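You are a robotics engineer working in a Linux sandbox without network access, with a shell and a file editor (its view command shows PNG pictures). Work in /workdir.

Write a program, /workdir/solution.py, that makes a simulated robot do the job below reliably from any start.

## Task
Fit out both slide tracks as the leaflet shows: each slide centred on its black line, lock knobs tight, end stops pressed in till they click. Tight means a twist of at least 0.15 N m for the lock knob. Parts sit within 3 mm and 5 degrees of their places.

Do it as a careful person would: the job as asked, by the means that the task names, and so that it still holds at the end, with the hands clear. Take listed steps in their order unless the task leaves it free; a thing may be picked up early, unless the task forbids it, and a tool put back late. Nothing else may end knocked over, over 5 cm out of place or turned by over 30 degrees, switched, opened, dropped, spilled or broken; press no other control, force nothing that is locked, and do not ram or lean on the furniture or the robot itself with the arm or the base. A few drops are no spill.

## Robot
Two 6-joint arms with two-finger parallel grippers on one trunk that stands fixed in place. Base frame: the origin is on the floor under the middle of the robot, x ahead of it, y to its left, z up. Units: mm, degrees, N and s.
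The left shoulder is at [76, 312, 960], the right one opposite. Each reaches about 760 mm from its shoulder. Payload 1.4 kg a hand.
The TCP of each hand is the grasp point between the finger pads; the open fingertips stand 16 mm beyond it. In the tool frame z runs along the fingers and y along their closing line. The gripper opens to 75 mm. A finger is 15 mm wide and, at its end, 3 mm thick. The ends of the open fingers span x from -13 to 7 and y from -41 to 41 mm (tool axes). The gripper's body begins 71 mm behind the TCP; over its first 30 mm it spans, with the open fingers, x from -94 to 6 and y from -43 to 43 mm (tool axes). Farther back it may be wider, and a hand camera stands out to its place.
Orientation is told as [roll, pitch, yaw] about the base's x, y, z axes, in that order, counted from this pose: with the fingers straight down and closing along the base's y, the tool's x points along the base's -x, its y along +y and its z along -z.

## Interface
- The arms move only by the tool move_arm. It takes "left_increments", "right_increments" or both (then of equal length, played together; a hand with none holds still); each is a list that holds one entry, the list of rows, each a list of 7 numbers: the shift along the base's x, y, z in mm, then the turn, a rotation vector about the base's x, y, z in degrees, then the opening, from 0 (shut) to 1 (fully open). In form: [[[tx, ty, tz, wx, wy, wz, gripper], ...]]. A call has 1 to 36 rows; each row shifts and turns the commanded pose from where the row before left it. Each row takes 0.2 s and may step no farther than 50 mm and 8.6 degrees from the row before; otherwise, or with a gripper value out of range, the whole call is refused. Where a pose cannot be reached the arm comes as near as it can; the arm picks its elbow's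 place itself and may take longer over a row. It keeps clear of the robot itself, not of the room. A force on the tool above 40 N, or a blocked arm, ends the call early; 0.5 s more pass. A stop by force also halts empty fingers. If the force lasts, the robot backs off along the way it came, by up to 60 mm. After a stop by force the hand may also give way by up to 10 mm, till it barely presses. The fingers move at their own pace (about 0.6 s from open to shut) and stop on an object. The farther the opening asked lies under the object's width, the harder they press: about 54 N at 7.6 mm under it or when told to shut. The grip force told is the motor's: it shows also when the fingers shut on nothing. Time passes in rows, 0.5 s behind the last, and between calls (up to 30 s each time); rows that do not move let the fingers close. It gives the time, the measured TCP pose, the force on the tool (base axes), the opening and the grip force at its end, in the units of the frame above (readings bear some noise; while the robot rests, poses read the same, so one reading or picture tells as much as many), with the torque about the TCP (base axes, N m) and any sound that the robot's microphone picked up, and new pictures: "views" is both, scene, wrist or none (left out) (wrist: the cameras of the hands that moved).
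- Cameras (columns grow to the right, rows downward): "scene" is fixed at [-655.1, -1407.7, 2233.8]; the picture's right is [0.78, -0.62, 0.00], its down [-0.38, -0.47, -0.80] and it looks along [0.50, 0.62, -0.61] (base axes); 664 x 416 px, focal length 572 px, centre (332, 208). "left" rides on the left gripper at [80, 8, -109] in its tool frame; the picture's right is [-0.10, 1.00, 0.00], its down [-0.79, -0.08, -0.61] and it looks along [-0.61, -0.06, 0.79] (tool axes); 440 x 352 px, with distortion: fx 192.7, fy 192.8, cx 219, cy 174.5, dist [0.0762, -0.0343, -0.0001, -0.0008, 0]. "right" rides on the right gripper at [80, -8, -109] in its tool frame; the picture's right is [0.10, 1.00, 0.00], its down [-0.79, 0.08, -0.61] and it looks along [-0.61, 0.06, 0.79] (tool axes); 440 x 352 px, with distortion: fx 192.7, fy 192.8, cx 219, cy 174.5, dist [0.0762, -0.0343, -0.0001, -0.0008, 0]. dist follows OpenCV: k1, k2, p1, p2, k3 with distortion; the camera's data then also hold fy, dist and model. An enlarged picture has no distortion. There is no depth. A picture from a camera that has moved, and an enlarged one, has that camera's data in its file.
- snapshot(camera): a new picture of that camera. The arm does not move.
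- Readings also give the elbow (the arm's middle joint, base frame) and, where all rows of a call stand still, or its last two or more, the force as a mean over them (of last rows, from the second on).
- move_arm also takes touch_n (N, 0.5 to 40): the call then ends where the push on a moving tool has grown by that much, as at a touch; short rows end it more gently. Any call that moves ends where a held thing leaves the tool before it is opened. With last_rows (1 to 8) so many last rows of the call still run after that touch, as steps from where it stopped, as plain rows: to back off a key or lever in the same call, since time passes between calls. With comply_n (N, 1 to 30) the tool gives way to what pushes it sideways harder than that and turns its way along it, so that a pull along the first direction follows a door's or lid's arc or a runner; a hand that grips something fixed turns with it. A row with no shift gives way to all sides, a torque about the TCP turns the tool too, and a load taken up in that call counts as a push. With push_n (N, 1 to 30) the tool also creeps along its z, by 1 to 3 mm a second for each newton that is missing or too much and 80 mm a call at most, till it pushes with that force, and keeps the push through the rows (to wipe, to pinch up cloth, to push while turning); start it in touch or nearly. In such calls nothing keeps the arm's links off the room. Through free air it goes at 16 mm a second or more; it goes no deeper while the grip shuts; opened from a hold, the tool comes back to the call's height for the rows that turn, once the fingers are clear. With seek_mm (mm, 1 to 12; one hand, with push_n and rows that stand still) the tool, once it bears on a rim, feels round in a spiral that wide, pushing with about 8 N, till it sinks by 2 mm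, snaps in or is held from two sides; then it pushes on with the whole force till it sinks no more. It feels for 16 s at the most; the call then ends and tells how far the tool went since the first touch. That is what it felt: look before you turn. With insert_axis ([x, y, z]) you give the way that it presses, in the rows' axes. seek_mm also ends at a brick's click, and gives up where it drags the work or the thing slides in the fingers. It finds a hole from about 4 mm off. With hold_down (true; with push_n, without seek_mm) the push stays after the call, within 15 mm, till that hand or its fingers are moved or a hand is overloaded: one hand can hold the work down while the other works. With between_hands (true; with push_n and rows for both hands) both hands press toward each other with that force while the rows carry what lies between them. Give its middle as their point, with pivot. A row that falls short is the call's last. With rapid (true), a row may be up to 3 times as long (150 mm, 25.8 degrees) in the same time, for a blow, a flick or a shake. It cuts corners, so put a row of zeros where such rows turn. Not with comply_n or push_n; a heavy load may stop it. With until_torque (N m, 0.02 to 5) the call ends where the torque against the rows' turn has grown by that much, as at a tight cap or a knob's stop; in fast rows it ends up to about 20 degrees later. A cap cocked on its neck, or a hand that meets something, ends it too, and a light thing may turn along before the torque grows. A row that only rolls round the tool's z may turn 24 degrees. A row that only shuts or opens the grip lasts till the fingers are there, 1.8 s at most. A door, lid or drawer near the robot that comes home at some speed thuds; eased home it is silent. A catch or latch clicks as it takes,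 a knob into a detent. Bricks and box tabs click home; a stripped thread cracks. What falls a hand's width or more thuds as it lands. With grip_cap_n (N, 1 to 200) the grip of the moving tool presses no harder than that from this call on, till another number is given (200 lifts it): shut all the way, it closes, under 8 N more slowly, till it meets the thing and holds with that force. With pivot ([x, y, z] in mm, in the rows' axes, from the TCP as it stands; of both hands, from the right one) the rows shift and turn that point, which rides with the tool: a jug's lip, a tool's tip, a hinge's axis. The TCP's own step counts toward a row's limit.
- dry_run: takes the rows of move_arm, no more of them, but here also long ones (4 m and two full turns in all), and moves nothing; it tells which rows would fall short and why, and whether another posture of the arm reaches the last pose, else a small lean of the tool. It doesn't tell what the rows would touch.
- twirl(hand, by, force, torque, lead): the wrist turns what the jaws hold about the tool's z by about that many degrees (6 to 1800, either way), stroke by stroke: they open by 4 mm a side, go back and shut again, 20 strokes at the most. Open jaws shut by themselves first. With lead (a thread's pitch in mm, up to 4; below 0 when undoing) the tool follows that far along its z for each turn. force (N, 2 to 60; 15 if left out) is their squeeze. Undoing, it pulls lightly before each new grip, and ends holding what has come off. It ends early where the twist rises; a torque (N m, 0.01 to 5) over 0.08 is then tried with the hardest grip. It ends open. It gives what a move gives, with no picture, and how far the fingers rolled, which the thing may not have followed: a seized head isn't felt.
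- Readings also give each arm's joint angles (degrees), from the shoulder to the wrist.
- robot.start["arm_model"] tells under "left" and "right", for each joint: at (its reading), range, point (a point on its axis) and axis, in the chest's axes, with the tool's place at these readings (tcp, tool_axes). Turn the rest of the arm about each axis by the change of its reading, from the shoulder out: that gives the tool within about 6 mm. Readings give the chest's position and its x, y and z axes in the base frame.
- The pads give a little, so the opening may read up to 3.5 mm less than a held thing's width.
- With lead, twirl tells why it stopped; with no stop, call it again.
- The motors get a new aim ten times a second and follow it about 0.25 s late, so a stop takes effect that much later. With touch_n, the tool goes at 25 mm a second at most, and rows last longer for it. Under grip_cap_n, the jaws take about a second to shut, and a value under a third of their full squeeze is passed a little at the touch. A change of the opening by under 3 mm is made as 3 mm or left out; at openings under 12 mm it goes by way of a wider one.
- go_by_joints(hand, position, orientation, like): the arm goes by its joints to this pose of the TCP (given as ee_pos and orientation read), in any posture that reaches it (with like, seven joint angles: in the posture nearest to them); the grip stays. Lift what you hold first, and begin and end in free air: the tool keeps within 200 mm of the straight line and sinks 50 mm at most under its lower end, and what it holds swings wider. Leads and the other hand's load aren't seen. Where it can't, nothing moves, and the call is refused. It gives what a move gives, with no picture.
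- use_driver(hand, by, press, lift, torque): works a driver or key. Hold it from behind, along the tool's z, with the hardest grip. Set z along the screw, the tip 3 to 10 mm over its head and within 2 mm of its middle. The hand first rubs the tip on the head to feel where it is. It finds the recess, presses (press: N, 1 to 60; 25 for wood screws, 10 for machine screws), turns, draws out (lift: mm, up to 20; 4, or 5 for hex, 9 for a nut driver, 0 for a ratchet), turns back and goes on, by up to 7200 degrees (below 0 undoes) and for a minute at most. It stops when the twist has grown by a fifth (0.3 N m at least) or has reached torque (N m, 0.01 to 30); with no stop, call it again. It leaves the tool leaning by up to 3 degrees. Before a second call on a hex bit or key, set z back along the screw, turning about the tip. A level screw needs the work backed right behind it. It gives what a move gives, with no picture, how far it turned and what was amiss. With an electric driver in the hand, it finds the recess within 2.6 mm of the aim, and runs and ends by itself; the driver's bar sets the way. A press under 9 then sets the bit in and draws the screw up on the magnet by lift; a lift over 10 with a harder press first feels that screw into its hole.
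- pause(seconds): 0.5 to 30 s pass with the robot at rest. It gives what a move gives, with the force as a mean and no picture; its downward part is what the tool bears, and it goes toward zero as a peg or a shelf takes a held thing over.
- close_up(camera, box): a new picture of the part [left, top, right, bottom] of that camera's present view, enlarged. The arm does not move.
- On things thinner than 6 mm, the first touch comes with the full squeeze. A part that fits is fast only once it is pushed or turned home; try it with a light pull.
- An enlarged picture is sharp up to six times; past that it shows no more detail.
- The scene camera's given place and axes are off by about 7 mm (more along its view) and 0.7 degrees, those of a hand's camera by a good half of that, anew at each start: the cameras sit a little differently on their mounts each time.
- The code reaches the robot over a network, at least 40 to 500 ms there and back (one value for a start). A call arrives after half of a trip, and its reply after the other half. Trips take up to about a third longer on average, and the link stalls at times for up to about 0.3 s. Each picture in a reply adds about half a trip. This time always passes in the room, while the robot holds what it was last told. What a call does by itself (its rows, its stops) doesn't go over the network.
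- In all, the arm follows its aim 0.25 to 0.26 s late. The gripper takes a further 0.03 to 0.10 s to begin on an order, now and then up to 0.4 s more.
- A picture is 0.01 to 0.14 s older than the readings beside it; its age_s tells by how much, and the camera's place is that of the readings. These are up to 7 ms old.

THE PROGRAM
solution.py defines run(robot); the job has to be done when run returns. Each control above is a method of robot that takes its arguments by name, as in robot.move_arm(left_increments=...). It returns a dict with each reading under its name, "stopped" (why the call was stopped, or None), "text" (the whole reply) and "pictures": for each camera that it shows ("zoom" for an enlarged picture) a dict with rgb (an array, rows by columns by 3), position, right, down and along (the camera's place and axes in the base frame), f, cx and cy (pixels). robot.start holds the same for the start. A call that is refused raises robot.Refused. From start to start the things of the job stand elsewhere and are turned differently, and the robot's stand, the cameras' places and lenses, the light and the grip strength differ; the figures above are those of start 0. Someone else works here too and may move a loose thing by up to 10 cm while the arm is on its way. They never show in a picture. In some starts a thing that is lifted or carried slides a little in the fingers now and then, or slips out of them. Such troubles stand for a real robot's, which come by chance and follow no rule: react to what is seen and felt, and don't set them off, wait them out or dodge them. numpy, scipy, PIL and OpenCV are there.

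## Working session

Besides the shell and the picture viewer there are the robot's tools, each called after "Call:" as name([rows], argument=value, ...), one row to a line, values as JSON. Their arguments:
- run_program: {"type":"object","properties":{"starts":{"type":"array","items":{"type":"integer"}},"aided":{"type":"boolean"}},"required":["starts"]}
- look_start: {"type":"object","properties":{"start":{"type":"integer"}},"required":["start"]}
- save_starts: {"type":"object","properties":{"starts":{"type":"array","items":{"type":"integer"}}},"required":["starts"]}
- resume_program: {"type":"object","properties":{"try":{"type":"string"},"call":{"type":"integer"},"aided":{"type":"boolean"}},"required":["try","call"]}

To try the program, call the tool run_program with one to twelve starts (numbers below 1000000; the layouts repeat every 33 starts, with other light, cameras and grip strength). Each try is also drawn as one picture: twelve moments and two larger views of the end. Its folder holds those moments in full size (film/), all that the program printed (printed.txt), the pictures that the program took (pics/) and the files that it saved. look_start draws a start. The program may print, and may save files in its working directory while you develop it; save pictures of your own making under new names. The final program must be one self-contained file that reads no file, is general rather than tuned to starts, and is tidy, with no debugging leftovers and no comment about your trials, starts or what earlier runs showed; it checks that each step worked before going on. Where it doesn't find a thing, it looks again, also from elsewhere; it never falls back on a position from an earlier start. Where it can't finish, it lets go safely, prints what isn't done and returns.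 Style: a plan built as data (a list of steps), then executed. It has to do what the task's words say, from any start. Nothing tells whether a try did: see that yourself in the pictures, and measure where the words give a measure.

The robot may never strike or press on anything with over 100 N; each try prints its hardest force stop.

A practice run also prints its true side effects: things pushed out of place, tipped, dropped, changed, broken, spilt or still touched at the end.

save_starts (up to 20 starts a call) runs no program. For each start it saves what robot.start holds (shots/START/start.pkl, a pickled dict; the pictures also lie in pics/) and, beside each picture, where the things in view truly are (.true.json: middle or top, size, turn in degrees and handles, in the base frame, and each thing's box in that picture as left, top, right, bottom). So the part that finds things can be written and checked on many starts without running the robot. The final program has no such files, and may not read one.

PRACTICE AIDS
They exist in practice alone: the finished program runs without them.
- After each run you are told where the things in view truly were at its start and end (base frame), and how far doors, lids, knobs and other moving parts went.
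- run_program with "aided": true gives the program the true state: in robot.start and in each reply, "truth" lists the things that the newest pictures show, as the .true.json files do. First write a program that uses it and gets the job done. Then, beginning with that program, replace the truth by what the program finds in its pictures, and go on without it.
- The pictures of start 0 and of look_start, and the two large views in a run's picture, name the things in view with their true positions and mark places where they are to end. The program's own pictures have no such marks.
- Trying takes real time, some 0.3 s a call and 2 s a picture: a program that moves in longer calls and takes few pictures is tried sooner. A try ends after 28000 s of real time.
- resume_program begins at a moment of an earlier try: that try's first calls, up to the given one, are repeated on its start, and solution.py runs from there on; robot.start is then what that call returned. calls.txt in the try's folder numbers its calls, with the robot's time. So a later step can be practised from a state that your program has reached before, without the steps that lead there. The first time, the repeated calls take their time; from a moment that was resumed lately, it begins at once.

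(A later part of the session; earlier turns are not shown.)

```bash
cd /workdir; ls; ls runs exp src tmp; wc -l src/*.py exp/*.py; cat src/geom.py
```

```text
exp
pics
runs
shots
solution.py
src
start0
tmp
exp:
e1.py
e2.py
e3.py
e4.py
h.py

runs:
002_start1
003_start1
004_start4
005_start2
006_start2

src:
geom.py
vision.py

tmp:
a.png
b.png
board.pkl
cal.py
cal2.pkl
dist.py
fb2.py
fitboard.py
fitparts.py
lg.py
lib.py
m.py
mont.py
scenes0.png
scenes9.png
t.py
top.py
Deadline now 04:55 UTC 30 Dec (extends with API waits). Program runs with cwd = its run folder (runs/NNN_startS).
src/geom.py (FK/IK ok), src/vision.py (Shape/View/fit_shape edge fitter works). tmp/lib.py offline helpers (draw, mont, bundle), tmp/lg.py shots().
Unreachable rows reset the commanded pose -> check IK always. J4 limit 88 limits vertical tool when high.
Pose error = joint offsets + base shift(5-10mm)/tilt(1deg) + cam mount (+backlash .1deg); residual .7mm/.1deg.
Board frame (centre top, z=752): x+-95,y+-230,th12; tracks x=+-48 hw12 z7..12, taper from y141.5 to 150 (hw 9), web hw3 at nose; holes y+-128 r3.5; lines y=-75,0,75 hw2 x+-91; screws (+-83,+-218) r4
slides: L16(hinge31) w17 lips 0..6.2 (inner 6.5) slot to 12.8 (hw12.45) roof 18; snap stud r4 z22-25 cone r8; eye lug +-14x+-5 to z40 hole z29 r6.7; hinge ears x-29.2..-5.4 y4.6..9.5 z44 (hole x-17.5 z33.7 r3.5) boss x18.6 r7.6 z31.5 chamfer r4.3
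stop: x+-12,y+-17, legs inner 12.6 to z12.3, roof 23 (round 2), peg below. knob: pin r3 z0-12, shank r6 ->28, head r12.8 ->42. block 32x90x16 holes +-29 at board+(70,330)
=> slide standing on board can be pushed on rail.
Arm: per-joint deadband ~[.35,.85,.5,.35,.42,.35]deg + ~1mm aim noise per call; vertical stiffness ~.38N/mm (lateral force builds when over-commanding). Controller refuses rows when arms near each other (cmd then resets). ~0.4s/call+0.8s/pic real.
   86 src/geom.py
  263 src/vision.py
   32 exp/e1.py
   31 exp/e2.py
   34 exp/e3.py
   17 exp/e4.py
   52 exp/h.py
  515 total
import math
from dataclasses import dataclass

import cv2
import numpy as np
from scipy.spatial import ConvexHull
from scipy.spatial.transform import Rotation

X, Y, Z = np.eye(3)
TOOL_DOWN = np.diag([-1.0, 1.0, -1.0])


def unit(v):
    return np.asarray(v, float) / np.linalg.norm(v)


def rot(vector_deg):
    return cv2.Rodrigues(np.radians(np.asarray(vector_deg, float)))[0]


def rotvec(matrix):
    return Rotation.from_matrix(matrix[:3, :3]).as_rotvec(degrees=True)


def pose(position=(0, 0, 0), rotation=None):
    result = np.eye(4)
    result[:3, 3] = position
    if rotation is not None:
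        result[:3, :3] = rotation
    return result


def inv(frame):
    return pose(-frame[:3, :3].T @ frame[:3, 3], frame[:3, :3].T)


def apply(frame, points):
    return np.asarray(points, float) @ frame[:3, :3].T + frame[:3, 3]


ARM_BASE = {"left": np.array([60.0, 300.0, 960.0]), "right": np.array([60.0, -300.0, 960.0])}
SHOULDER_OUT, UPPER_ARM, FOREARM, ELBOW_BEND, WRIST = 20.0, 264.0, 252.2, 13.76, 73.4
WRIST_IN_TOOL = np.array([-44.0, 0.0, -166.9])
JOINT_LOW = np.array([-148.0, -88.0, 2.0, -88.0, -88.0, -118.0])
JOINT_HIGH = np.array([148.0, 118.0, 175.0, 88.0, 88.0, 118.0])


def link_frames(hand, q):
    """Frames behind each of the six joints, then the tool's."""
    f1 = pose(ARM_BASE[hand], rot(Z * q[0]))
    f2 = f1 @ pose(X * SHOULDER_OUT, rot(Y * q[1]))
    f3 = f2 @ pose(Z * UPPER_ARM, rot(Y * (q[2] - ELBOW_BEND)))
    f4 = f3 @ pose(Z * FOREARM, rot(Y * (q[3] + ELBOW_BEND)))
    f5 = f4 @ pose(Z * WRIST, rot(X * q[4]))
    f6 = f5 @ pose(rotation=rot(Z * q[5]))
    return [f1, f2, f3, f4, f5, f6, f6 @ pose(-WRIST_IN_TOOL)]


def joints_for(hand, tool):
    """Joint angles that give this tool pose, or None beyond the arm's length."""
    w = apply(tool, WRIST_IN_TOOL) - ARM_BASE[hand]
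    q1 = math.degrees(math.atan2(w[1], w[0]))
    local = rot(Z * -q1) @ tool[:3, :3]
    pitch = math.atan2(local[0, 2], local[2, 2]) % (2 * math.pi)
    q5 = -math.degrees(math.asin(np.clip(local[1, 2], -1, 1)))
    q6 = math.degrees(math.atan2(local[1, 0], local[1, 1]))
    out = math.hypot(w[0], w[1]) - SHOULDER_OUT - WRIST * math.sin(pitch)
    up = w[2] - WRIST * math.cos(pitch)
    cosine = (out ** 2 + up ** 2 - UPPER_ARM ** 2 - FOREARM ** 2) / (2 * UPPER_ARM * FOREARM)
    if abs(cosine) > 1:
        return None
    bend = math.acos(cosine)
    q2 = math.degrees(math.atan2(out, up) - math.atan2(FOREARM * math.sin(bend), UPPER_ARM + FOREARM * cosine))
    q3 = math.degrees(bend) + ELBOW_BEND
    return np.array([q1, q2, q3, math.degrees(pitch) - q2 - q3, q5, q6])


def read_pose(reply, hand):
    turn = Rotation.from_euler("xyz", reply[hand + "_orientation"], degrees=True).as_matrix()
    return pose(reply[hand + "_ee_pos"], turn @ TOOL_DOWN)


def read_joints(reply, hand):
    a = reply[hand + "_joint angles"]
    side = 1.0 if hand == "right" else -1.0
    return np.array([side * a[0], a[1], a[3], a[4], side * (a[5] - 90.0), side * a[6]])
```

```bash
cd /workdir; cat src/vision.py; cat exp/h.py; cat exp/e4.py
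```

```text
# ---------------------------------------------------------------- shapes and their edges

class Solid:
    """A convex body: its bounding planes and its edges (start, end, two face normals, rounding, outline side)."""

    def __init__(self, corners, edges, rounding=0.0):
        self.corners = np.asarray(corners, float)
        self.planes = np.unique(ConvexHull(self.corners).equations.round(5), axis=0)
        self.edges = edges
        self.rounding = rounding


def prism(outline, z0, z1, rounding=0.0):
    """An upright prism over a counter-clockwise outline."""
    low = np.array([[x, y, z0] for x, y in outline], float)
    high = low + Z * (z1 - z0)
    out = [unit(np.cross(low[(i + 1) % len(low)] - low[i], Z)) for i in range(len(low))]
    edges = []
    for i in range(len(low)):
        j = (i + 1) % len(low)
        edges += [(low[i], low[j], out[i], -Z, rounding, 0), (high[i], high[j], out[i], Z, rounding, 0),
                  (low[j], high[j], out[i], out[j], rounding, 0)]
    return Solid(np.vstack([low, high]), edges, rounding)


def box(x0, x1, y0, y1, z0, z1, rounding=0.0):
    (x0, x1), (y0, y1) = sorted((x0, x1)), sorted((y0, y1))
    return prism([(x0, y0), (x1, y0), (x1, y1), (x0, y1)], z0, z1, rounding)


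def ring(centre, radius, a=X, b=Y, count=16):
    angles = np.linspace(0, 2 * np.pi, count, endpoint=False)[:, None]
    return np.asarray(centre, float) + radius / math.cos(math.pi / count) * (np.cos(angles) * a + np.sin(angles) * b)


def drawn(loop, normal):
    """The edges of a closed line on a flat face."""
    loop = np.asarray(loop, float)
    return [(a, b, normal, normal, 0.0, 0) for a, b in zip(loop, np.roll(loop, -1, axis=0))]


def cylinder(x, y, radius, z0, z1):
    low, high = np.array([x, y, z0], float), np.array([x, y, z1], float)
    count = 16 if radius < 6 else 28
    edges = drawn(ring(low, radius, count=count), -Z) + drawn(ring(high, radius, count=count), Z)
    edges += [(low, high, X, X, radius, side) for side in (1, -1)]
    return Solid(np.vstack([ring(low, 0.98 * radius), ring(high, 0.98 * radius)]), edges)


class Shape:
    """A union of solids, with points strung along the edges that a camera can see."""

    def __init__(self, solids, lines=(), spacing=1.5):
        self.solids = solids
        self.corners = np.vstack([solid.corners for solid in solids])
        self.middle = (self.corners.min(0) + self.corners.max(0)) / 2
        self.planes = np.vstack([solid.planes for solid in solids])
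        self.first_plane = np.cumsum([0] + [len(solid.planes) for solid in solids[:-1]])
        self.slack = np.concatenate([np.full(len(s.planes), 0.15 + 0.4 * s.rounding) for s in solids])
        self.edges = [edge for solid in solids for edge in solid.edges] + list(lines)
        start, end, first, second, rounding, side = (np.array(column, float) for column in zip(*self.edges))
        counts = np.maximum(1, np.linalg.norm(end - start, axis=1) // spacing).astype(int)
        edge = np.repeat(np.arange(len(counts)), counts)
        share = np.concatenate([(np.arange(count) + 0.5) / count for count in counts])
        points = start[edge] + share[:, None] * (end - start)[edge]
        across, outward = 0.4 * (first - second)[edge], 0.4 * (first + second)[edge]
        sharp = np.linalg.norm(across, axis=1) > 0.01
        seam = sharp & (self.contains(points + across) | self.contains(points - across)) & ~self.contains(points + outward)
        self.edge, self.share, self.points = edge[~seam], share[~seam], points[~seam]
        self.tangents = ((end - start) / np.linalg.norm(end - start, axis=1)[:, None])[self.edge]
        self.first, self.second = first[self.edge], second[self.edge]
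        self.rounding, self.side = rounding[self.edge], side[self.edge]

    def gap(self, points):
        """How far each point lies outside (a lower bound; negative inside)."""
        height = points @ self.planes[:, :3].T + self.planes[:, 3]
        return np.maximum.reduceat(height, self.first_plane, axis=1).min(1)

    def contains(self, points):
        return self.gap(points) < 0

    def hides(self, points, eye):
        """Which points the shape covers as seen from the eye (all in the shape's axes)."""
        here = points @ self.planes[:, :3].T + self.planes[:, 3] + self.slack
        rise = self.planes[:, :3] @ eye + self.planes[:, 3] + self.slack - here
        crossing = -here / np.where(np.abs(rise) < 1e-9, 1e-9, rise)
        enter = np.maximum.reduceat(np.where(rise < 0, crossing, 0.0), self.first_plane, axis=1)
        leave = np.minimum.reduceat(np.where(rise >= 0, crossing, 1.0), self.first_plane, axis=1)
        return (np.maximum(enter, 0) < np.minimum(leave, 1)).any(1)

    def seen_from(self, eye):
        """The visible edge points, moved onto the rounded outline, and their indices."""
        ray = self.points - eye
        outward = self.first + self.second
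        aside = np.cross(self.tangents, ray)
        aside /= np.linalg.norm(aside, axis=1)[:, None] + 1e-9
        round_side = self.side != 0
        aside *= np.where(round_side, self.side, np.sign((aside * outward).sum(1)))[:, None]
        on_outline = round_side | ((self.first * ray).sum(1) * (self.second * ray).sum(1) < 0)
        bulge = np.where(on_outline[:, None], aside, outward / math.sqrt(2)) - outward * ~round_side[:, None]
        points = self.points + self.rounding[:, None] * bulge
        index = np.flatnonzero(~self.hides(points, eye))
        return points[index], index


# ---------------------------------------------------------------- pictures and fitting shapes to them

class View:
    """An undistorted picture. Covers are (shape, pose in the camera) pairs that stand in front of things."""

    BINS = 8

    def __init__(self, picture, covers=()):
        self.rgb = np.ascontiguousarray(picture["rgb"], np.uint8)
        self.f = float(picture["f"])
        self.centre = np.array([picture["cx"], picture["cy"]], float) - 0.5
        self.size = np.array(self.rgb.shape[1::-1])
        self.covers = list(covers)
        smooth = cv2.GaussianBlur(np.sqrt(self.rgb.astype(np.float32) + 12) * 22, (0, 0), 0.8)
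        self.gx = cv2.Scharr(smooth, cv2.CV_32F, 1, 0) / 32
        self.gy = cv2.Scharr(smooth, cv2.CV_32F, 0, 1) / 32
        self.grain = max(0.5, float(np.percentile(np.sqrt((self.gx ** 2 + self.gy ** 2).sum(2)), 40)))
        self.responses = {}

    def project(self, points):
        return points[..., :2] / np.maximum(points[..., 2:], 1.0) * self.f + self.centre

    def ray(self, pixel):
        return np.append((np.asarray(pixel) - self.centre) / self.f, 1.0)

    def shows(self, points, covers=()):
        """Which points (camera axes) are in the picture and not covered."""
        pixels = self.project(points)
        shown = (points[:, 2] > 15) & (pixels > 2).all(1) & (pixels < self.size - 3).all(1)
        for shape, frame in self.covers + list(covers):
            back = inv(frame)
            shown[shown] = ~shape.hides(apply(back, points[shown]), back[:3, 3])
        return shown

    def outline(self, shape, frame, covers=()):
        """Visible edge points of a shape at this pose in the camera: own axes, pixels, picture normals, indices."""
        points, index = shape.seen_from(inv(frame)[:3, 3])
        placed = apply(frame, points)
        pixels = self.project(placed)
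        along = self.project(placed + 0.1 * shape.tangents[index] @ frame[:3, :3].T) - pixels
        length = np.linalg.norm(along, axis=1)
        keep = self.shows(placed, covers) & (length * placed[:, 2] > 0.025 * self.f)
        normals = along[keep, ::-1] * [1, -1] / length[keep, None]
        return points[keep], pixels[keep], normals, index[keep]

    def edges_near(self, pixels, normals, reach):
        """Offsets along each normal at which the picture has an edge of that direction, and their clearness."""
        steps = np.arange(-reach - 1, reach + 2, dtype=np.float32)
        grid = (pixels[:, None] + steps[None, :, None] * normals[:, None]).astype(np.float32)
        gx, gy = (cv2.remap(g, grid, None, cv2.INTER_CUBIC) for g in (self.gx, self.gy))
        nx, ny = normals[:, None, None, 0], normals[:, None, None, 1]
        across = np.linalg.norm(gx * nx + gy * ny, axis=2)
        along = np.linalg.norm(gx * ny - gy * nx, axis=2)[:, 1:-1]
        before, here, after = across[:, :-2], across[:, 1:-1], across[:, 2:]
        peak = (here > before) & (here >= after) & (here > 2.2 * along)
        offsets = steps[1:-1] + 0.5 * (after - before) / np.maximum(2 * here - before - after, 1e-6) * peak
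        return offsets, peak * np.clip((here / self.grain - 2) / 4, 0, 1)

    def response(self, shrink):
        """For each edge direction, a shrunken map of how near a clear edge of that direction is."""
        if shrink not in self.responses:
            maps = []
            for angle in np.arange(self.BINS) * np.pi / self.BINS:
                across = np.linalg.norm(self.gx * math.cos(angle) + self.gy * math.sin(angle), axis=2)
                along = np.linalg.norm(self.gy * math.cos(angle) - self.gx * math.sin(angle), axis=2)
                clear = np.clip(((across - 1.7 * along) / self.grain - 1.5) / 5, 0, 1).astype(np.float32)
                clear = cv2.dilate(clear, np.ones((shrink | 1, shrink | 1), np.uint8))
                maps.append(cv2.GaussianBlur(clear, (0, 0), 0.6 * shrink)[::shrink, ::shrink])
            maps = np.array(maps)
            self.responses[shrink] = maps - 0.6 * maps.mean(0)
        return self.responses[shrink]

    def best_shift(self, shape, frame, reach, shrink=2, covers=()):
        """The pose, swung about the camera by up to reach pixels, whose outline meets most edges; and its score."""
        _, pixels, normals, _ = self.outline(shape, frame, covers)
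        if len(pixels) < 12:
            return frame, 0.0
        stride = 1 + len(pixels) // 220
        pixels, normals = pixels[::stride], normals[::stride]
        maps, reach = self.response(shrink), int(reach / shrink) + 1
        rows, columns = maps.shape[1:]
        bins = np.round(np.arctan2(normals[:, 1], normals[:, 0]) * self.BINS / np.pi).astype(int) % self.BINS
        total = np.zeros((2 * reach + 1, 2 * reach + 1), np.float32)
        for (u, v), k in zip((np.round(pixels / shrink).astype(int) - reach).tolist(), bins.tolist()):
            u0, v0, u1, v1 = max(u, 0), max(v, 0), min(u + 2 * reach + 1, columns), min(v + 2 * reach + 1, rows)
            total[v0 - v:v1 - v, u0 - u:u1 - u] += maps[k, v0:v1, u0:u1]
        shift = (np.array(np.unravel_index(total.argmax(), total.shape))[::-1] - reach) * shrink
        middle = pixels.mean(0)
        swing = turn_between(self.ray(middle), self.ray(middle + shift))
        return pose(rotation=swing) @ frame, float(total.max()) / len(pixels)


def turn_between(a, b):
    """The shortest rotation that takes direction a to direction b."""
    axis = np.cross(unit(a), unit(b))
    sine = np.linalg.norm(axis)
    return np.eye(3) if sine < 1e-9 else rot(axis / sine * math.degrees(math.atan2(sine, unit(a) @ unit(b))))


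def nudged(frame, step):
    """The frame shifted (mm) and turned (degrees) in its own axes."""
    return frame @ pose(step[:3], rot(step[3:]))


def offset(frame, other):
    """The step that takes frame to other."""
    change = inv(frame) @ other
    return np.concatenate([change[:3, 3], rotvec(change)])


@dataclass
class Fit:
    frame: np.ndarray
    score: float = 0.0
    count: int = 0
    information: np.ndarray = None


LOOSE = np.diag([1 / 15.0] * 3 + [1 / 10.0] * 3) ** 2


def fit_shape(views, shape, frame, reaches=(8, 4, 2), prior=LOOSE, anchor=None, covers=()):
    """Refines a shape's pose in the camera so that its edges lie on those of the pictures (all from one place).

    The prior is the information (mm, degrees, the shape's axes) that holds the pose to the anchor. The score is
    the share of the outline that found an edge.
    """
    anchor = frame if anchor is None else anchor
    result = Fit(frame, information=np.zeros((6, 6)))
    for reach in reaches:
        found = []
        for view in views:
            points, pixels, normals, _ = view.outline(shape, frame, covers)
            if len(points):
                offsets, clearness = view.edges_near(pixels, normals, reach)
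                targets = offsets + ((pixels - view.centre) * normals).sum(1)[:, None]
                found.append((points, normals * view.f, targets, clearness))
        if sum(len(item[0]) for item in found) < 12:
            return Fit(frame, information=np.zeros((6, 6)))
        points, normals, targets, clearness = (np.concatenate(column) for column in zip(*found))
        rows = np.arange(len(points))
        for width in np.geomspace(0.8 * reach, max(0.7, 0.25 * reach), 5):
            placed = apply(frame, points)
            reading = (placed[:, :2] * normals).sum(1) / placed[:, 2]
            misses = targets - reading[:, None]
            weights = clearness / (1 + (misses / width) ** 2) ** 2
            pick = weights.argmax(1)
            miss, weight = misses[rows, pick], weights[rows, pick]
            slope = (np.column_stack([normals, -reading]) / placed[:, 2:]) @ frame[:3, :3]
            jacobian = np.hstack([slope, np.cross(points, slope) * math.pi / 180])
            information = (jacobian.T * weight) @ jacobian / (3 * width) ** 2
            pull = (jacobian.T * weight) @ miss / (3 * width) ** 2 + prior @ offset(frame, anchor)
            frame = nudged(frame, np.linalg.solve(information + prior, pull))
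        score = np.minimum(2 * clearness[rows, pick], 1) * (np.abs(miss) < 1.5)
        result = Fit(frame, float(score.mean()), len(points), information)
    return result

import pickle, time, os
np.set_printoptions(precision=2,suppress=True,linewidth=200)
class H:
    def __init__(s,robot):
        s.r=robot; s.last=robot.start; s.cmd={h:read_pose(robot.start,h) for h in('left','right')}; s.g={'left':1.0,'right':1.0}; s.log=[]
    def rec(s,tag,rep):
        s.log.append((tag,dict(rep),{h:s.cmd[h].copy() for h in s.cmd}))
        if 'left_ee_pos' in rep: s.last=rep
        return rep
    def go(s,h,T,g=None,step=35,hold=0,tag='go',**kw):
        if g is not None: s.g[h]=g
        d=T[:3,3]-s.cmd[h][:3,3]; w=rotvec(T[:3,:3]@s.cmd[h][:3,:3].T)
        n=max(1,math.ceil(np.linalg.norm(d)/step),math.ceil(np.linalg.norm(w)/7))
        rows=[[*map(float,d/n),*map(float,w/n),s.g[h]]]*n+[[0]*6+[s.g[h]]]*hold
        rep=s.r.move_arm(**{h+'_increments':[rows]},**kw)
        s.cmd[h]=T.copy(); s.rec(tag,rep)
        M=read_pose(rep,h); qc=joints_for(h,T)
        print(tag,h,'t',rep['time_s'],'err',M[:3,3]-T[:3,3],rotvec(M[:3,:3]@T[:3,:3].T),'q',read_joints(rep,h),'dq',None if qc is None else read_joints(rep,h)-qc,'F',rep[h+'_contact_force'],rep['stopped'])
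        return rep
    def snap(s,c,tag='snap'): return s.rec(tag+':'+c,s.r.snapshot(camera=c))
    def zoom(s,c,box,tag='zoom'): return s.rec(tag+':'+c,s.r.close_up(camera=c,box=[float(b) for b in box]))
    def save(s): pickle.dump(s.log,open('log.pkl','wb'))
def tool(p,yaw=0,lean=0,side=0):
    return pose(p,rot(Z*yaw)@rot(Y*-lean)@rot(X*side)@TOOL_DOWN)
def okq(h,T,m=4):
    q=joints_for(h,T)
    if q is None or (q<JOINT_LOW+m).any() or (q>JOINT_HIGH-m).any() or q[2]<25: return None
    return q
def campose(p): return pose(p['position'],np.array([p['right'],p['down'],p['along']]).T)
def goq(s,h,q,g=None,tag='goq',**kw):
    if g is not None: s.g[h]=g
    q0=joints_for(h,s.cmd[h]); n=1
    while True:
        Ts=[link_frames(h,q0+(q-q0)*k/n)[-1] for k in range(n+1)]
        rows=[[*map(float,b[:3,3]-a[:3,3]),*map(float,rotvec(b[:3,:3]@a[:3,:3].T)),s.g[h]] for a,b in zip(Ts,Ts[1:])]
        if max(np.linalg.norm(r[:3]) for r in rows)<40 and max(np.linalg.norm(r[3:6]) for r in rows)<8: break
        n+=1
    for i in range(0,n,36): rep=s.r.move_arm(**{h+'_increments':[rows[i:i+36]]},**kw)
    s.cmd[h]=Ts[-1]; s.rec(tag,rep); M=read_pose(rep,h)
    print(tag,h,'t',rep['time_s'],'err',M[:3,3]-Ts[-1][:3,3],'q',read_joints(rep,h),'dq',joints_for(h,M)-q,'F',rep[h+'_contact_force'],rep['stopped'],[k for k in rep if 'reach' in k])
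    return rep
def lookpose(s,h,P,yaw,lean,tipz,row=80,side=0):
    C=inv(read_pose(s.r.start,h))@campose(s.r.start['pictures'][h])
    T=tool([0,0,0],yaw,lean,side)
    T[2,3]=tipz-min(apply(T,[[-3,40,16],[-3,-40,16]])[:,2])
    W=T@C; d=W[:3,:3]@np.array([0,(row-174.5)/192.7,1])
    hit=W[:3,3]+d*(P[2]-W[2,3])/d[2]
    T[:3,3]+=np.array(P)-hit
    return T
def up(T,d):
    T=T.copy(); T[2,3]+=d; return T

def run(robot):
    h=H(robot); t0=time.time()
    print(robot.dry_run(left_increments=[[[0,0,10,0,0,0,1]]]))
    goq(h,'left',np.array([45,-10,110,70,0,0.]))
    goq(h,'right',np.array([-45,-10,110,70,0,0.]))
    h.snap('scene','park')
    for hand,s in(('left',-1),('right',1)):
        q=np.array([s*42,5,85,80,0,s*20.])
        goq(h,hand,q); h.zoom(hand,[0,0,440,352],tag='first')
        for g in(1,.45,0):
            h.go(hand,h.cmd[hand],g=g,hold=3,tag='grip')
            h.zoom(hand,[130,120,310,264],tag='own')
        for q in([s*20,20,70,80,s*15,s*45],[s*-5,15,75,85,0,0],[s*-30,10,80,85,0,s*-30]):
            goq(h,hand,np.array(q,float)); h.zoom(hand,[0,0,440,352],tag='survey')
        goq(h,hand,np.array([-45*s,-10,110,70,0,0.]),g=1)
    h.save(); print('real',time.time()-t0)
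```

View /workdir/start0/pics/000_scene.png

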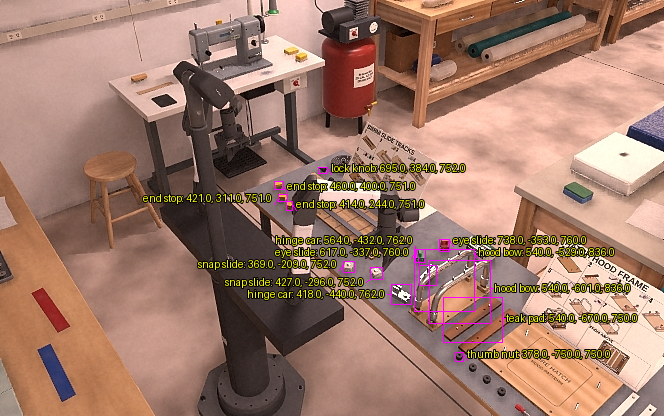

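```bash
cd /workdir; cat tmp/lib.py tmp/lg.py tmp/m.py; cat tmp/fitboard.py | head -40; cat tmp/fitparts.py | head -70; cat tmp/cal.py
```

```text
import pickle,sys,time
for f in('geom','vision'): exec(open(f'/workdir/src/{f}.py').read())
sys.path.insert(0,'/workdir/tmp')
from lg import *
np.set_printoptions(precision=2,suppress=True,linewidth=200)
def campose(p):
    u,_,v=np.linalg.svd(np.array([p['right'],p['down'],p['along']]).T); return pose(p['position'],u@v)
def draw(view,items,sc=1):
    im=cv2.resize(view.rgb,None,fx=sc,fy=sc,interpolation=cv2.INTER_CUBIC)
    for k,(sh,fr) in enumerate(items):
        for p in view.outline(sh,fr)[1]:
            cv2.circle(im,tuple(int(round(x*16)) for x in (p+.5)*sc-.5),12,[(255,0,255),(0,255,255),(255,0,0),(0,255,0)][k%4],-1,cv2.LINE_AA,4)
    return im
def bundle(make,par,fixed,views,frames,iters=(6,4,3,2,2),prior=LOOSE,show=True):
    """joint fit of shape parameters and per-view poses"""
    free=[k for k in par if k not in fixed]
    for reach in iters:
        sh=make(**par); E0=np.array([[e[0],e[1]] for e in sh.edges]); R0=np.array([e[4] for e in sh.edges])
        pert=[]
        for k in free:
            s2=make(**{**par,k:par[k]+.01}); E=np.array([[e[0],e[1]] for e in s2.edges])
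            import copy; s3=copy.copy(sh); s3.points=E[sh.edge,0]+sh.share[:,None]*(E[sh.edge,1]-E[sh.edge,0]); s3.rounding=np.array([e[4] for e in s2.edges])[sh.edge]
            s3.hides=lambda p,e:np.zeros(len(p),bool); pert.append(s3)
        A=np.eye(len(free))*.3;b=np.zeros(len(free)); sc=[];rm=[]
        for i,v in enumerate(views):
            f=fit_shape([v],sh,frames[i],(reach,),prior); frames[i]=fr=f.frame; sc.append(f.score)
            P,px,n,idx=v.outline(sh,fr)
            if len(P)<12: continue
            o,c=v.edges_near(px,n,reach); w=c/(1+(o/max(.8,.5*reach))**2)**2; k=w.argmax(1); r=np.arange(len(P)); m=o[r,k]; w=w[r,k]
            pl=apply(fr,P); nn=n*v.f; rd=(pl[:,:2]*nn).sum(1)/pl[:,2]; sl=(np.column_stack([nn,-rd])/pl[:,2:])@fr[:3,:3]
            J=np.hstack([sl,np.cross(P,sl)*np.pi/180]); eye=inv(fr)[:3,3]
            K=np.array([((s.seen_from(eye)[0][idx]-P)*sl).sum(1)/.01 for s in pert]).T
            Hi=np.linalg.inv((J.T*w)@J+prior); KJ=(K.T*w)@J
            A+=(K.T*w)@K-KJ@Hi@KJ.T; b+=(K.T*w)@m-KJ@Hi@((J.T*w)@m); rm.append(np.sqrt((w*m*m).sum()/w.sum()))
        d=np.linalg.solve(A,b)
        for k,x in zip(free,d): par[k]+=x
    sd=dict(zip(free,np.sqrt(np.diag(np.linalg.inv(A)))))
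    if show: print('scores',np.array(sc),'rms',np.mean(rm)); print({k:f'{v:.2f}'+(f'±{sd[k]:.2f}' if k in sd else '') for k,v in par.items()})
    return make(**par)
import pickle,sys,numpy as np,cv2
from PIL import Image
def shots(run,tags):
    L=pickle.load(open(f'/workdir/runs/{run}/log.pkl','rb')); out=[]; last=None
    for i,(t,r,c) in enumerate(L):
        if 'left_ee_pos' in r: last=r
        if ':' in t and t.split(':')[0] in tags: out.append((i,t,list(r['pictures'].values())[0],last,c))
    return out
def mont(ims,cols,out='/workdir/tmp/a.png',sc=1,labels=None):
    ims=[cv2.resize(np.ascontiguousarray(i),None,fx=sc,fy=sc,interpolation=cv2.INTER_CUBIC if sc>=1 else cv2.INTER_AREA) for i in ims]
    h=max(i.shape[0] for i in ims);w=max(i.shape[1] for i in ims)
    M=np.zeros((h*((len(ims)+cols-1)//cols),w*cols,3),np.uint8)
    for k,i in enumerate(ims):
        if labels: cv2.putText(i,str(labels[k]),(3,14),0,.45,(255,255,0),1,cv2.LINE_AA)
        M[k//cols*h:k//cols*h+i.shape[0],k%cols*w:k%cols*w+i.shape[1]]=i
    Image.fromarray(M).save(out)
if __name__=='__main__':
    S=shots(sys.argv[1],sys.argv[4:]); mont([s[2]['rgb'][::-1,::-1] for s in S],int(sys.argv[2]),sc=float(sys.argv[3]),labels=[f'{s[0]} {s[1]}' for s in S])
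import sys, numpy as np
from PIL import Image, ImageDraw
# usage: m.py out cols scale files...
out,cols,sc=sys.argv[1],int(sys.argv[2]),float(sys.argv[3])
fs=sys.argv[4:]
ims=[Image.open(f).convert('RGB') for f in fs]
ims=[i.resize((int(i.width*sc),int(i.height*sc)),Image.LANCZOS) for i in ims]
w=max(i.width for i in ims);h=max(i.height for i in ims)
rows=(len(ims)+cols-1)//cols
M=Image.new('RGB',(w*cols,h*rows))
for k,i in enumerate(ims):
    ImageDraw.Draw(i).text((3,3),fs[k].split('/')[-1],fill=(255,255,0))
    M.paste(i,(k%cols*w,k//cols*h))
M.save(out)
exec(open('/workdir/tmp/lib.py').read())
def board(x0=-95,x1=95,y0=-230,y1=230,th=12,tx=48,hw=12,zt=12,zb=7,web=4,yl=142,yt=150,nw=8,hy=128,hr=3.3,l1=-75,l2=0,l3=75,lw=2,lx=92,wy=150,sx=85,sy0=-220,sy1=220,sr=4,nzt=12,nzb=7,spacing=4):
    S=[box(x0,x1,y0,y1,-th,0)];L=[]
    for x in(-tx,tx):
        S+=[box(x-hw,x+hw,-yl,yl,zb,zt),box(x-web,x+web,-wy,wy,0,zb)]
        S+=[prism([(x+s*hw,s*yl),(x+s*nw,s*yt),(x-s*nw,s*yt),(x-s*hw,s*yl)],nzb,nzt) for s in(1,-1)]
        for y in(-hy,hy): L+=drawn(ring((x,y,zt),hr),Z)
    for y in(l1,l2,l3): L+=drawn([(-lx,y-lw,0),(lx,y-lw,0),(lx,y+lw,0),(-lx,y+lw,0)],Z)
    for x in(-sx,sx):
        for y in(sy0,sy1): L+=drawn(ring((x,y,0),sr,count=8),Z)
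    return Shape(S,L,spacing)
if __name__=='__main__':
    import inspect
    par={k:float(v.default) for k,v in inspect.signature(board).parameters.items()}
    S=shots('005_start2',['board','nose']); V=[View(s[2]) for s in S]
    B=pose([520,100,750]); sh=board(); print(len(sh.points))
    fr=[];t=time.time()
    for s,v in zip(S,V):
        f,sc=v.best_shift(sh,inv(campose(s[2]))@B,v.f*.12,3); f=fit_shape([v],sh,f,(8,5,3)); fr.append(f.frame)
    print(time.time()-t)
    sh=bundle(board,par,['tx','spacing'],V,fr,iters=(8,8,6,6,4,4,3,3,2,2,2))
    pickle.dump((par,fr),open('tmp/board.pkl','wb'))
    mont([draw(v,[(sh,f)],1.4) for v,f in list(zip(V,fr))[:12]],3)
__name__='x'
exec(open('/workdir/tmp/fitboard.py').read())
from scipy.optimize import least_squares
import inspect
D=[d for d in pickle.load(open('tmp/cal2.pkl','rb')) if d[6]>.72]; B=pose([510,100,752]); CAL={}
def truecam(h,rep,p=None,C0=None):
    if p is None: p,C0=CAL[h]
    Bs=pose(ARM_BASE[h]); return nudged(Bs,p[12:])@inv(Bs)@link_frames(h,joints_for(h,read_pose(rep,h))+p[:6])[-1]@nudged(np.eye(4),p[6:12])@C0
for h in('left','right'):
    dd=[d for d in D if d[0]==h]; C0=inv(read_pose(dd[0][1],h))@dd[0][3]
    r=least_squares(lambda x:np.r_[(np.array([offset(truecam(h,d[1],x,C0),B@inv(d[4])) for d in dd])*[1,1,1,4,4,4]).ravel(),x*.1],np.zeros(18)); CAL[h]=(r.x,C0)
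def body(L,w,h1,h2,h3,si,li,r):
    return [box(-L,L,-w,w,h2,h3,r)]+[b for s in(1,-1) for b in(box(-L,L,s*si,s*w,h1,h2,r),box(-L,L,s*li,s*w,0,h1,r))]
def snap(L=16,w=17,h1=6,h2=13,h3=18,si=12.5,li=6.5,r=.5,r1=7.5,r2=4.5,z1=22,z2=25):
    return Shape(body(L,w,h1,h2,h3,si,li,r)+[cylinder(0,0,r2,z1,z2)],drawn(ring((0,0,h3+.3),r1),Z),1)
def eye(L=16,w=17,h1=6,h2=13,h3=18,si=12.5,li=6.5,r=.5,a=13,b=5,z=40,hz=30,hr=6):
    return Shape(body(L,w,h1,h2,h3,si,li,r)+[box(-a,a,-b,b,h3,z,r)],[e for s in(1,-1) for e in drawn(ring((0,s*b,hz),hr,X,Z),s*Y)],1)
def hinge(L=31,w=17,h1=6,h2=13,h3=18,si=12.5,li=6.5,r=.5,e0=-29,e1=-5,b0=4.5,b1=9.5,z=44,hx=-17,hz=34,hr=3.5,bx=18,br=7.5,bz=32,bi=3.3):
    return Shape(body(L,w,h1,h2,h3,si,li,r)+[box(e0,e1,s*b0,s*b1,h3,z,r) for s in(1,-1)]+[cylinder(bx,0,br,h3,bz)],[e for s in(1,-1) for e in drawn(ring((hx,s*b1,hz),hr,X,Z),s*Y)]+drawn(ring((bx,0,bz),bi),Z),1)
def stop(L=12,w=17,h2=13,h3=23,si=12.6,r=1.5,lw=16.8,LL=12,r2=.7):
    return Shape([box(-L,L,-w,w,h2,h3,r)]+[box(-LL,LL,s*si,s*lw,0,h2,r2) for s in(1,-1)],(),1)
def knob(R=12.5,z1=28,z2=42,r1=6,z0=12,r0=3,zz=0):
    return Shape([cylinder(0,0,R,z1,z2),cylinder(0,0,r1,z0,z1),cylinder(0,0,r0,zz,z0)],(),1)
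def block(a=16,b=45,h=16,hy=28,hr=3.5):
    return Shape([box(-a,a,-b,b,0,h)],[e for s in(1,-1) for e in drawn(ring((0,s*hy,h),hr),Z)],2)
def nose(**k): return board(**k)
def P(x,y,yaw): return pose([x,y,740],rot(Z*yaw))
jobs=dict(snap=(snap,P(296,-349,0),['w']),hinge=(hinge,P(501,-208,19),['L']),eye=(eye,P(604,-188,155),['w']),stop=(stop,P(378,418,49),['w']),block=(block,P(578,432,0),['hy']),
 knob=(knob,pose([522,538,752.5],rot(Z*(65-90+float(sys.argv[2]) if len(sys.argv)>2 else 0))@rot(Y*90))@pose([0,0,-21]),['z2','zz']),
 nose=(board,B,'x0 x1 y0 y1 th tx hy l1 l2 l3 lw lx sx sy0 sy1 sr spacing hw'.split()))
ims=[]
for n in sys.argv[1].split(','):
    mk,W,fx=jobs[n]; par={k:float(v.default) for k,v in inspect.signature(mk).parameters.items()}
    if n=='nose': par.update(spacing=1,sx=83,sy0=-218,sy1=218,lx=91)
    S=[s for s in shots('005_start2',[n]) if 'scene' not in s[1]]; V=[View(s[2]) for s in S]; sh=mk(**par); fr=[]; Cs=[]
    for s,v in zip(S,V):
        C=truecam(s[1].split(':')[1],s[3]); Cs.append(C)
        f,sc=v.best_shift(sh,inv(C)@W,30 if n!='nose' else 6,2); fr.append(fit_shape([v],sh,f,(8,5),np.diag([1,1,1,3,3,3.])**2*.5).frame)
    print(n); sh=bundle(mk,par,fx,V,fr,iters=(6,6,5,4,4,3,3,2,2),prior=np.diag([1,1,1,3,3,3.])**2*(.3 if n!='knob' else 1))
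    for C,f in zip(Cs,fr): print('   ',offset(W,C@f))
    ims+=[draw(v,[(sh,f)],1.3)[::-1,::-1] for v,f in zip(V,fr)][-3:]
mont(ims,3)
exec(open('/workdir/tmp/lib.py').read())
from scipy.optimize import least_squares
D=[d for d in pickle.load(open(sys.argv[1],'rb')) if d[6]>.72]
B=pose([float(x) for x in sys.argv[2:5]])
AX=[2,1,1,1,0,2]
def grav(h,q):
    F=link_frames(h,q); ms=[(1,1.47,[0,0,130]),(2,0.98,[0,0,125]),(3,.47,[0,0,50]),(4,.4,[0,0,35]),(5,.8,[0,0,90])]
    t=np.zeros(6)
    for k,m,c in ms:
        p=apply(F[k],c)
        for j in range(k+1): t[j]+=np.cross(p-F[j][:3,3],-Z*m*9.81e-3)@F[j][:3,AX[j]]
    return t
for h in('left','right'):
    dd=[d for d in D if d[0]==h]
    Q=[joints_for(h,read_pose(d[1],h)) for d in dd]; QC=[joints_for(h,d[2]) for d in dd]; G=[grav(h,q) for q in Q]
    C0=inv(read_pose(dd[0][1],h))@dd[0][3]
    print(h,'cam spread',np.std([offset(C0,inv(read_pose(d[1],h))@d[3]) for d in dd],0), 'grav',np.mean(G,0),np.std(G,0))
    for name,use in [('off+cam',[0,1]),('+flex',[0,1,2]),('+flex+base',[0,1,2,4]),('+flex+dq',[0,1,2,3]),('all',[0,1,2,3,4])]:
        def err(x):
            p=np.zeros((5,6)); p[use]=x.reshape(-1,6); R=[]
            for d,q,qc,g in zip(dd,Q,QC,G):
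                Bs=pose(ARM_BASE[h]); T=nudged(Bs,p[4])@inv(Bs)@link_frames(h,q+p[0]+p[2]*g+p[3]*(qc-q))[-1]
                C=nudged(np.eye(4),p[1])@C0
                Tm=B@inv(d[4])@inv(C); R.append(np.r_[Tm[:3,3]-T[:3,3],rotvec(Tm[:3,:3]@T[:3,:3].T)])
            return np.array(R)
        r=least_squares(lambda x:np.r_[(err(x)*[1,1,1,4,4,4]).ravel(),x*.1],np.zeros(6*len(use)))
        print(name,'rms',np.sqrt((err(r.x)**2).mean(0))); print(r.x.reshape(-1,6))
```

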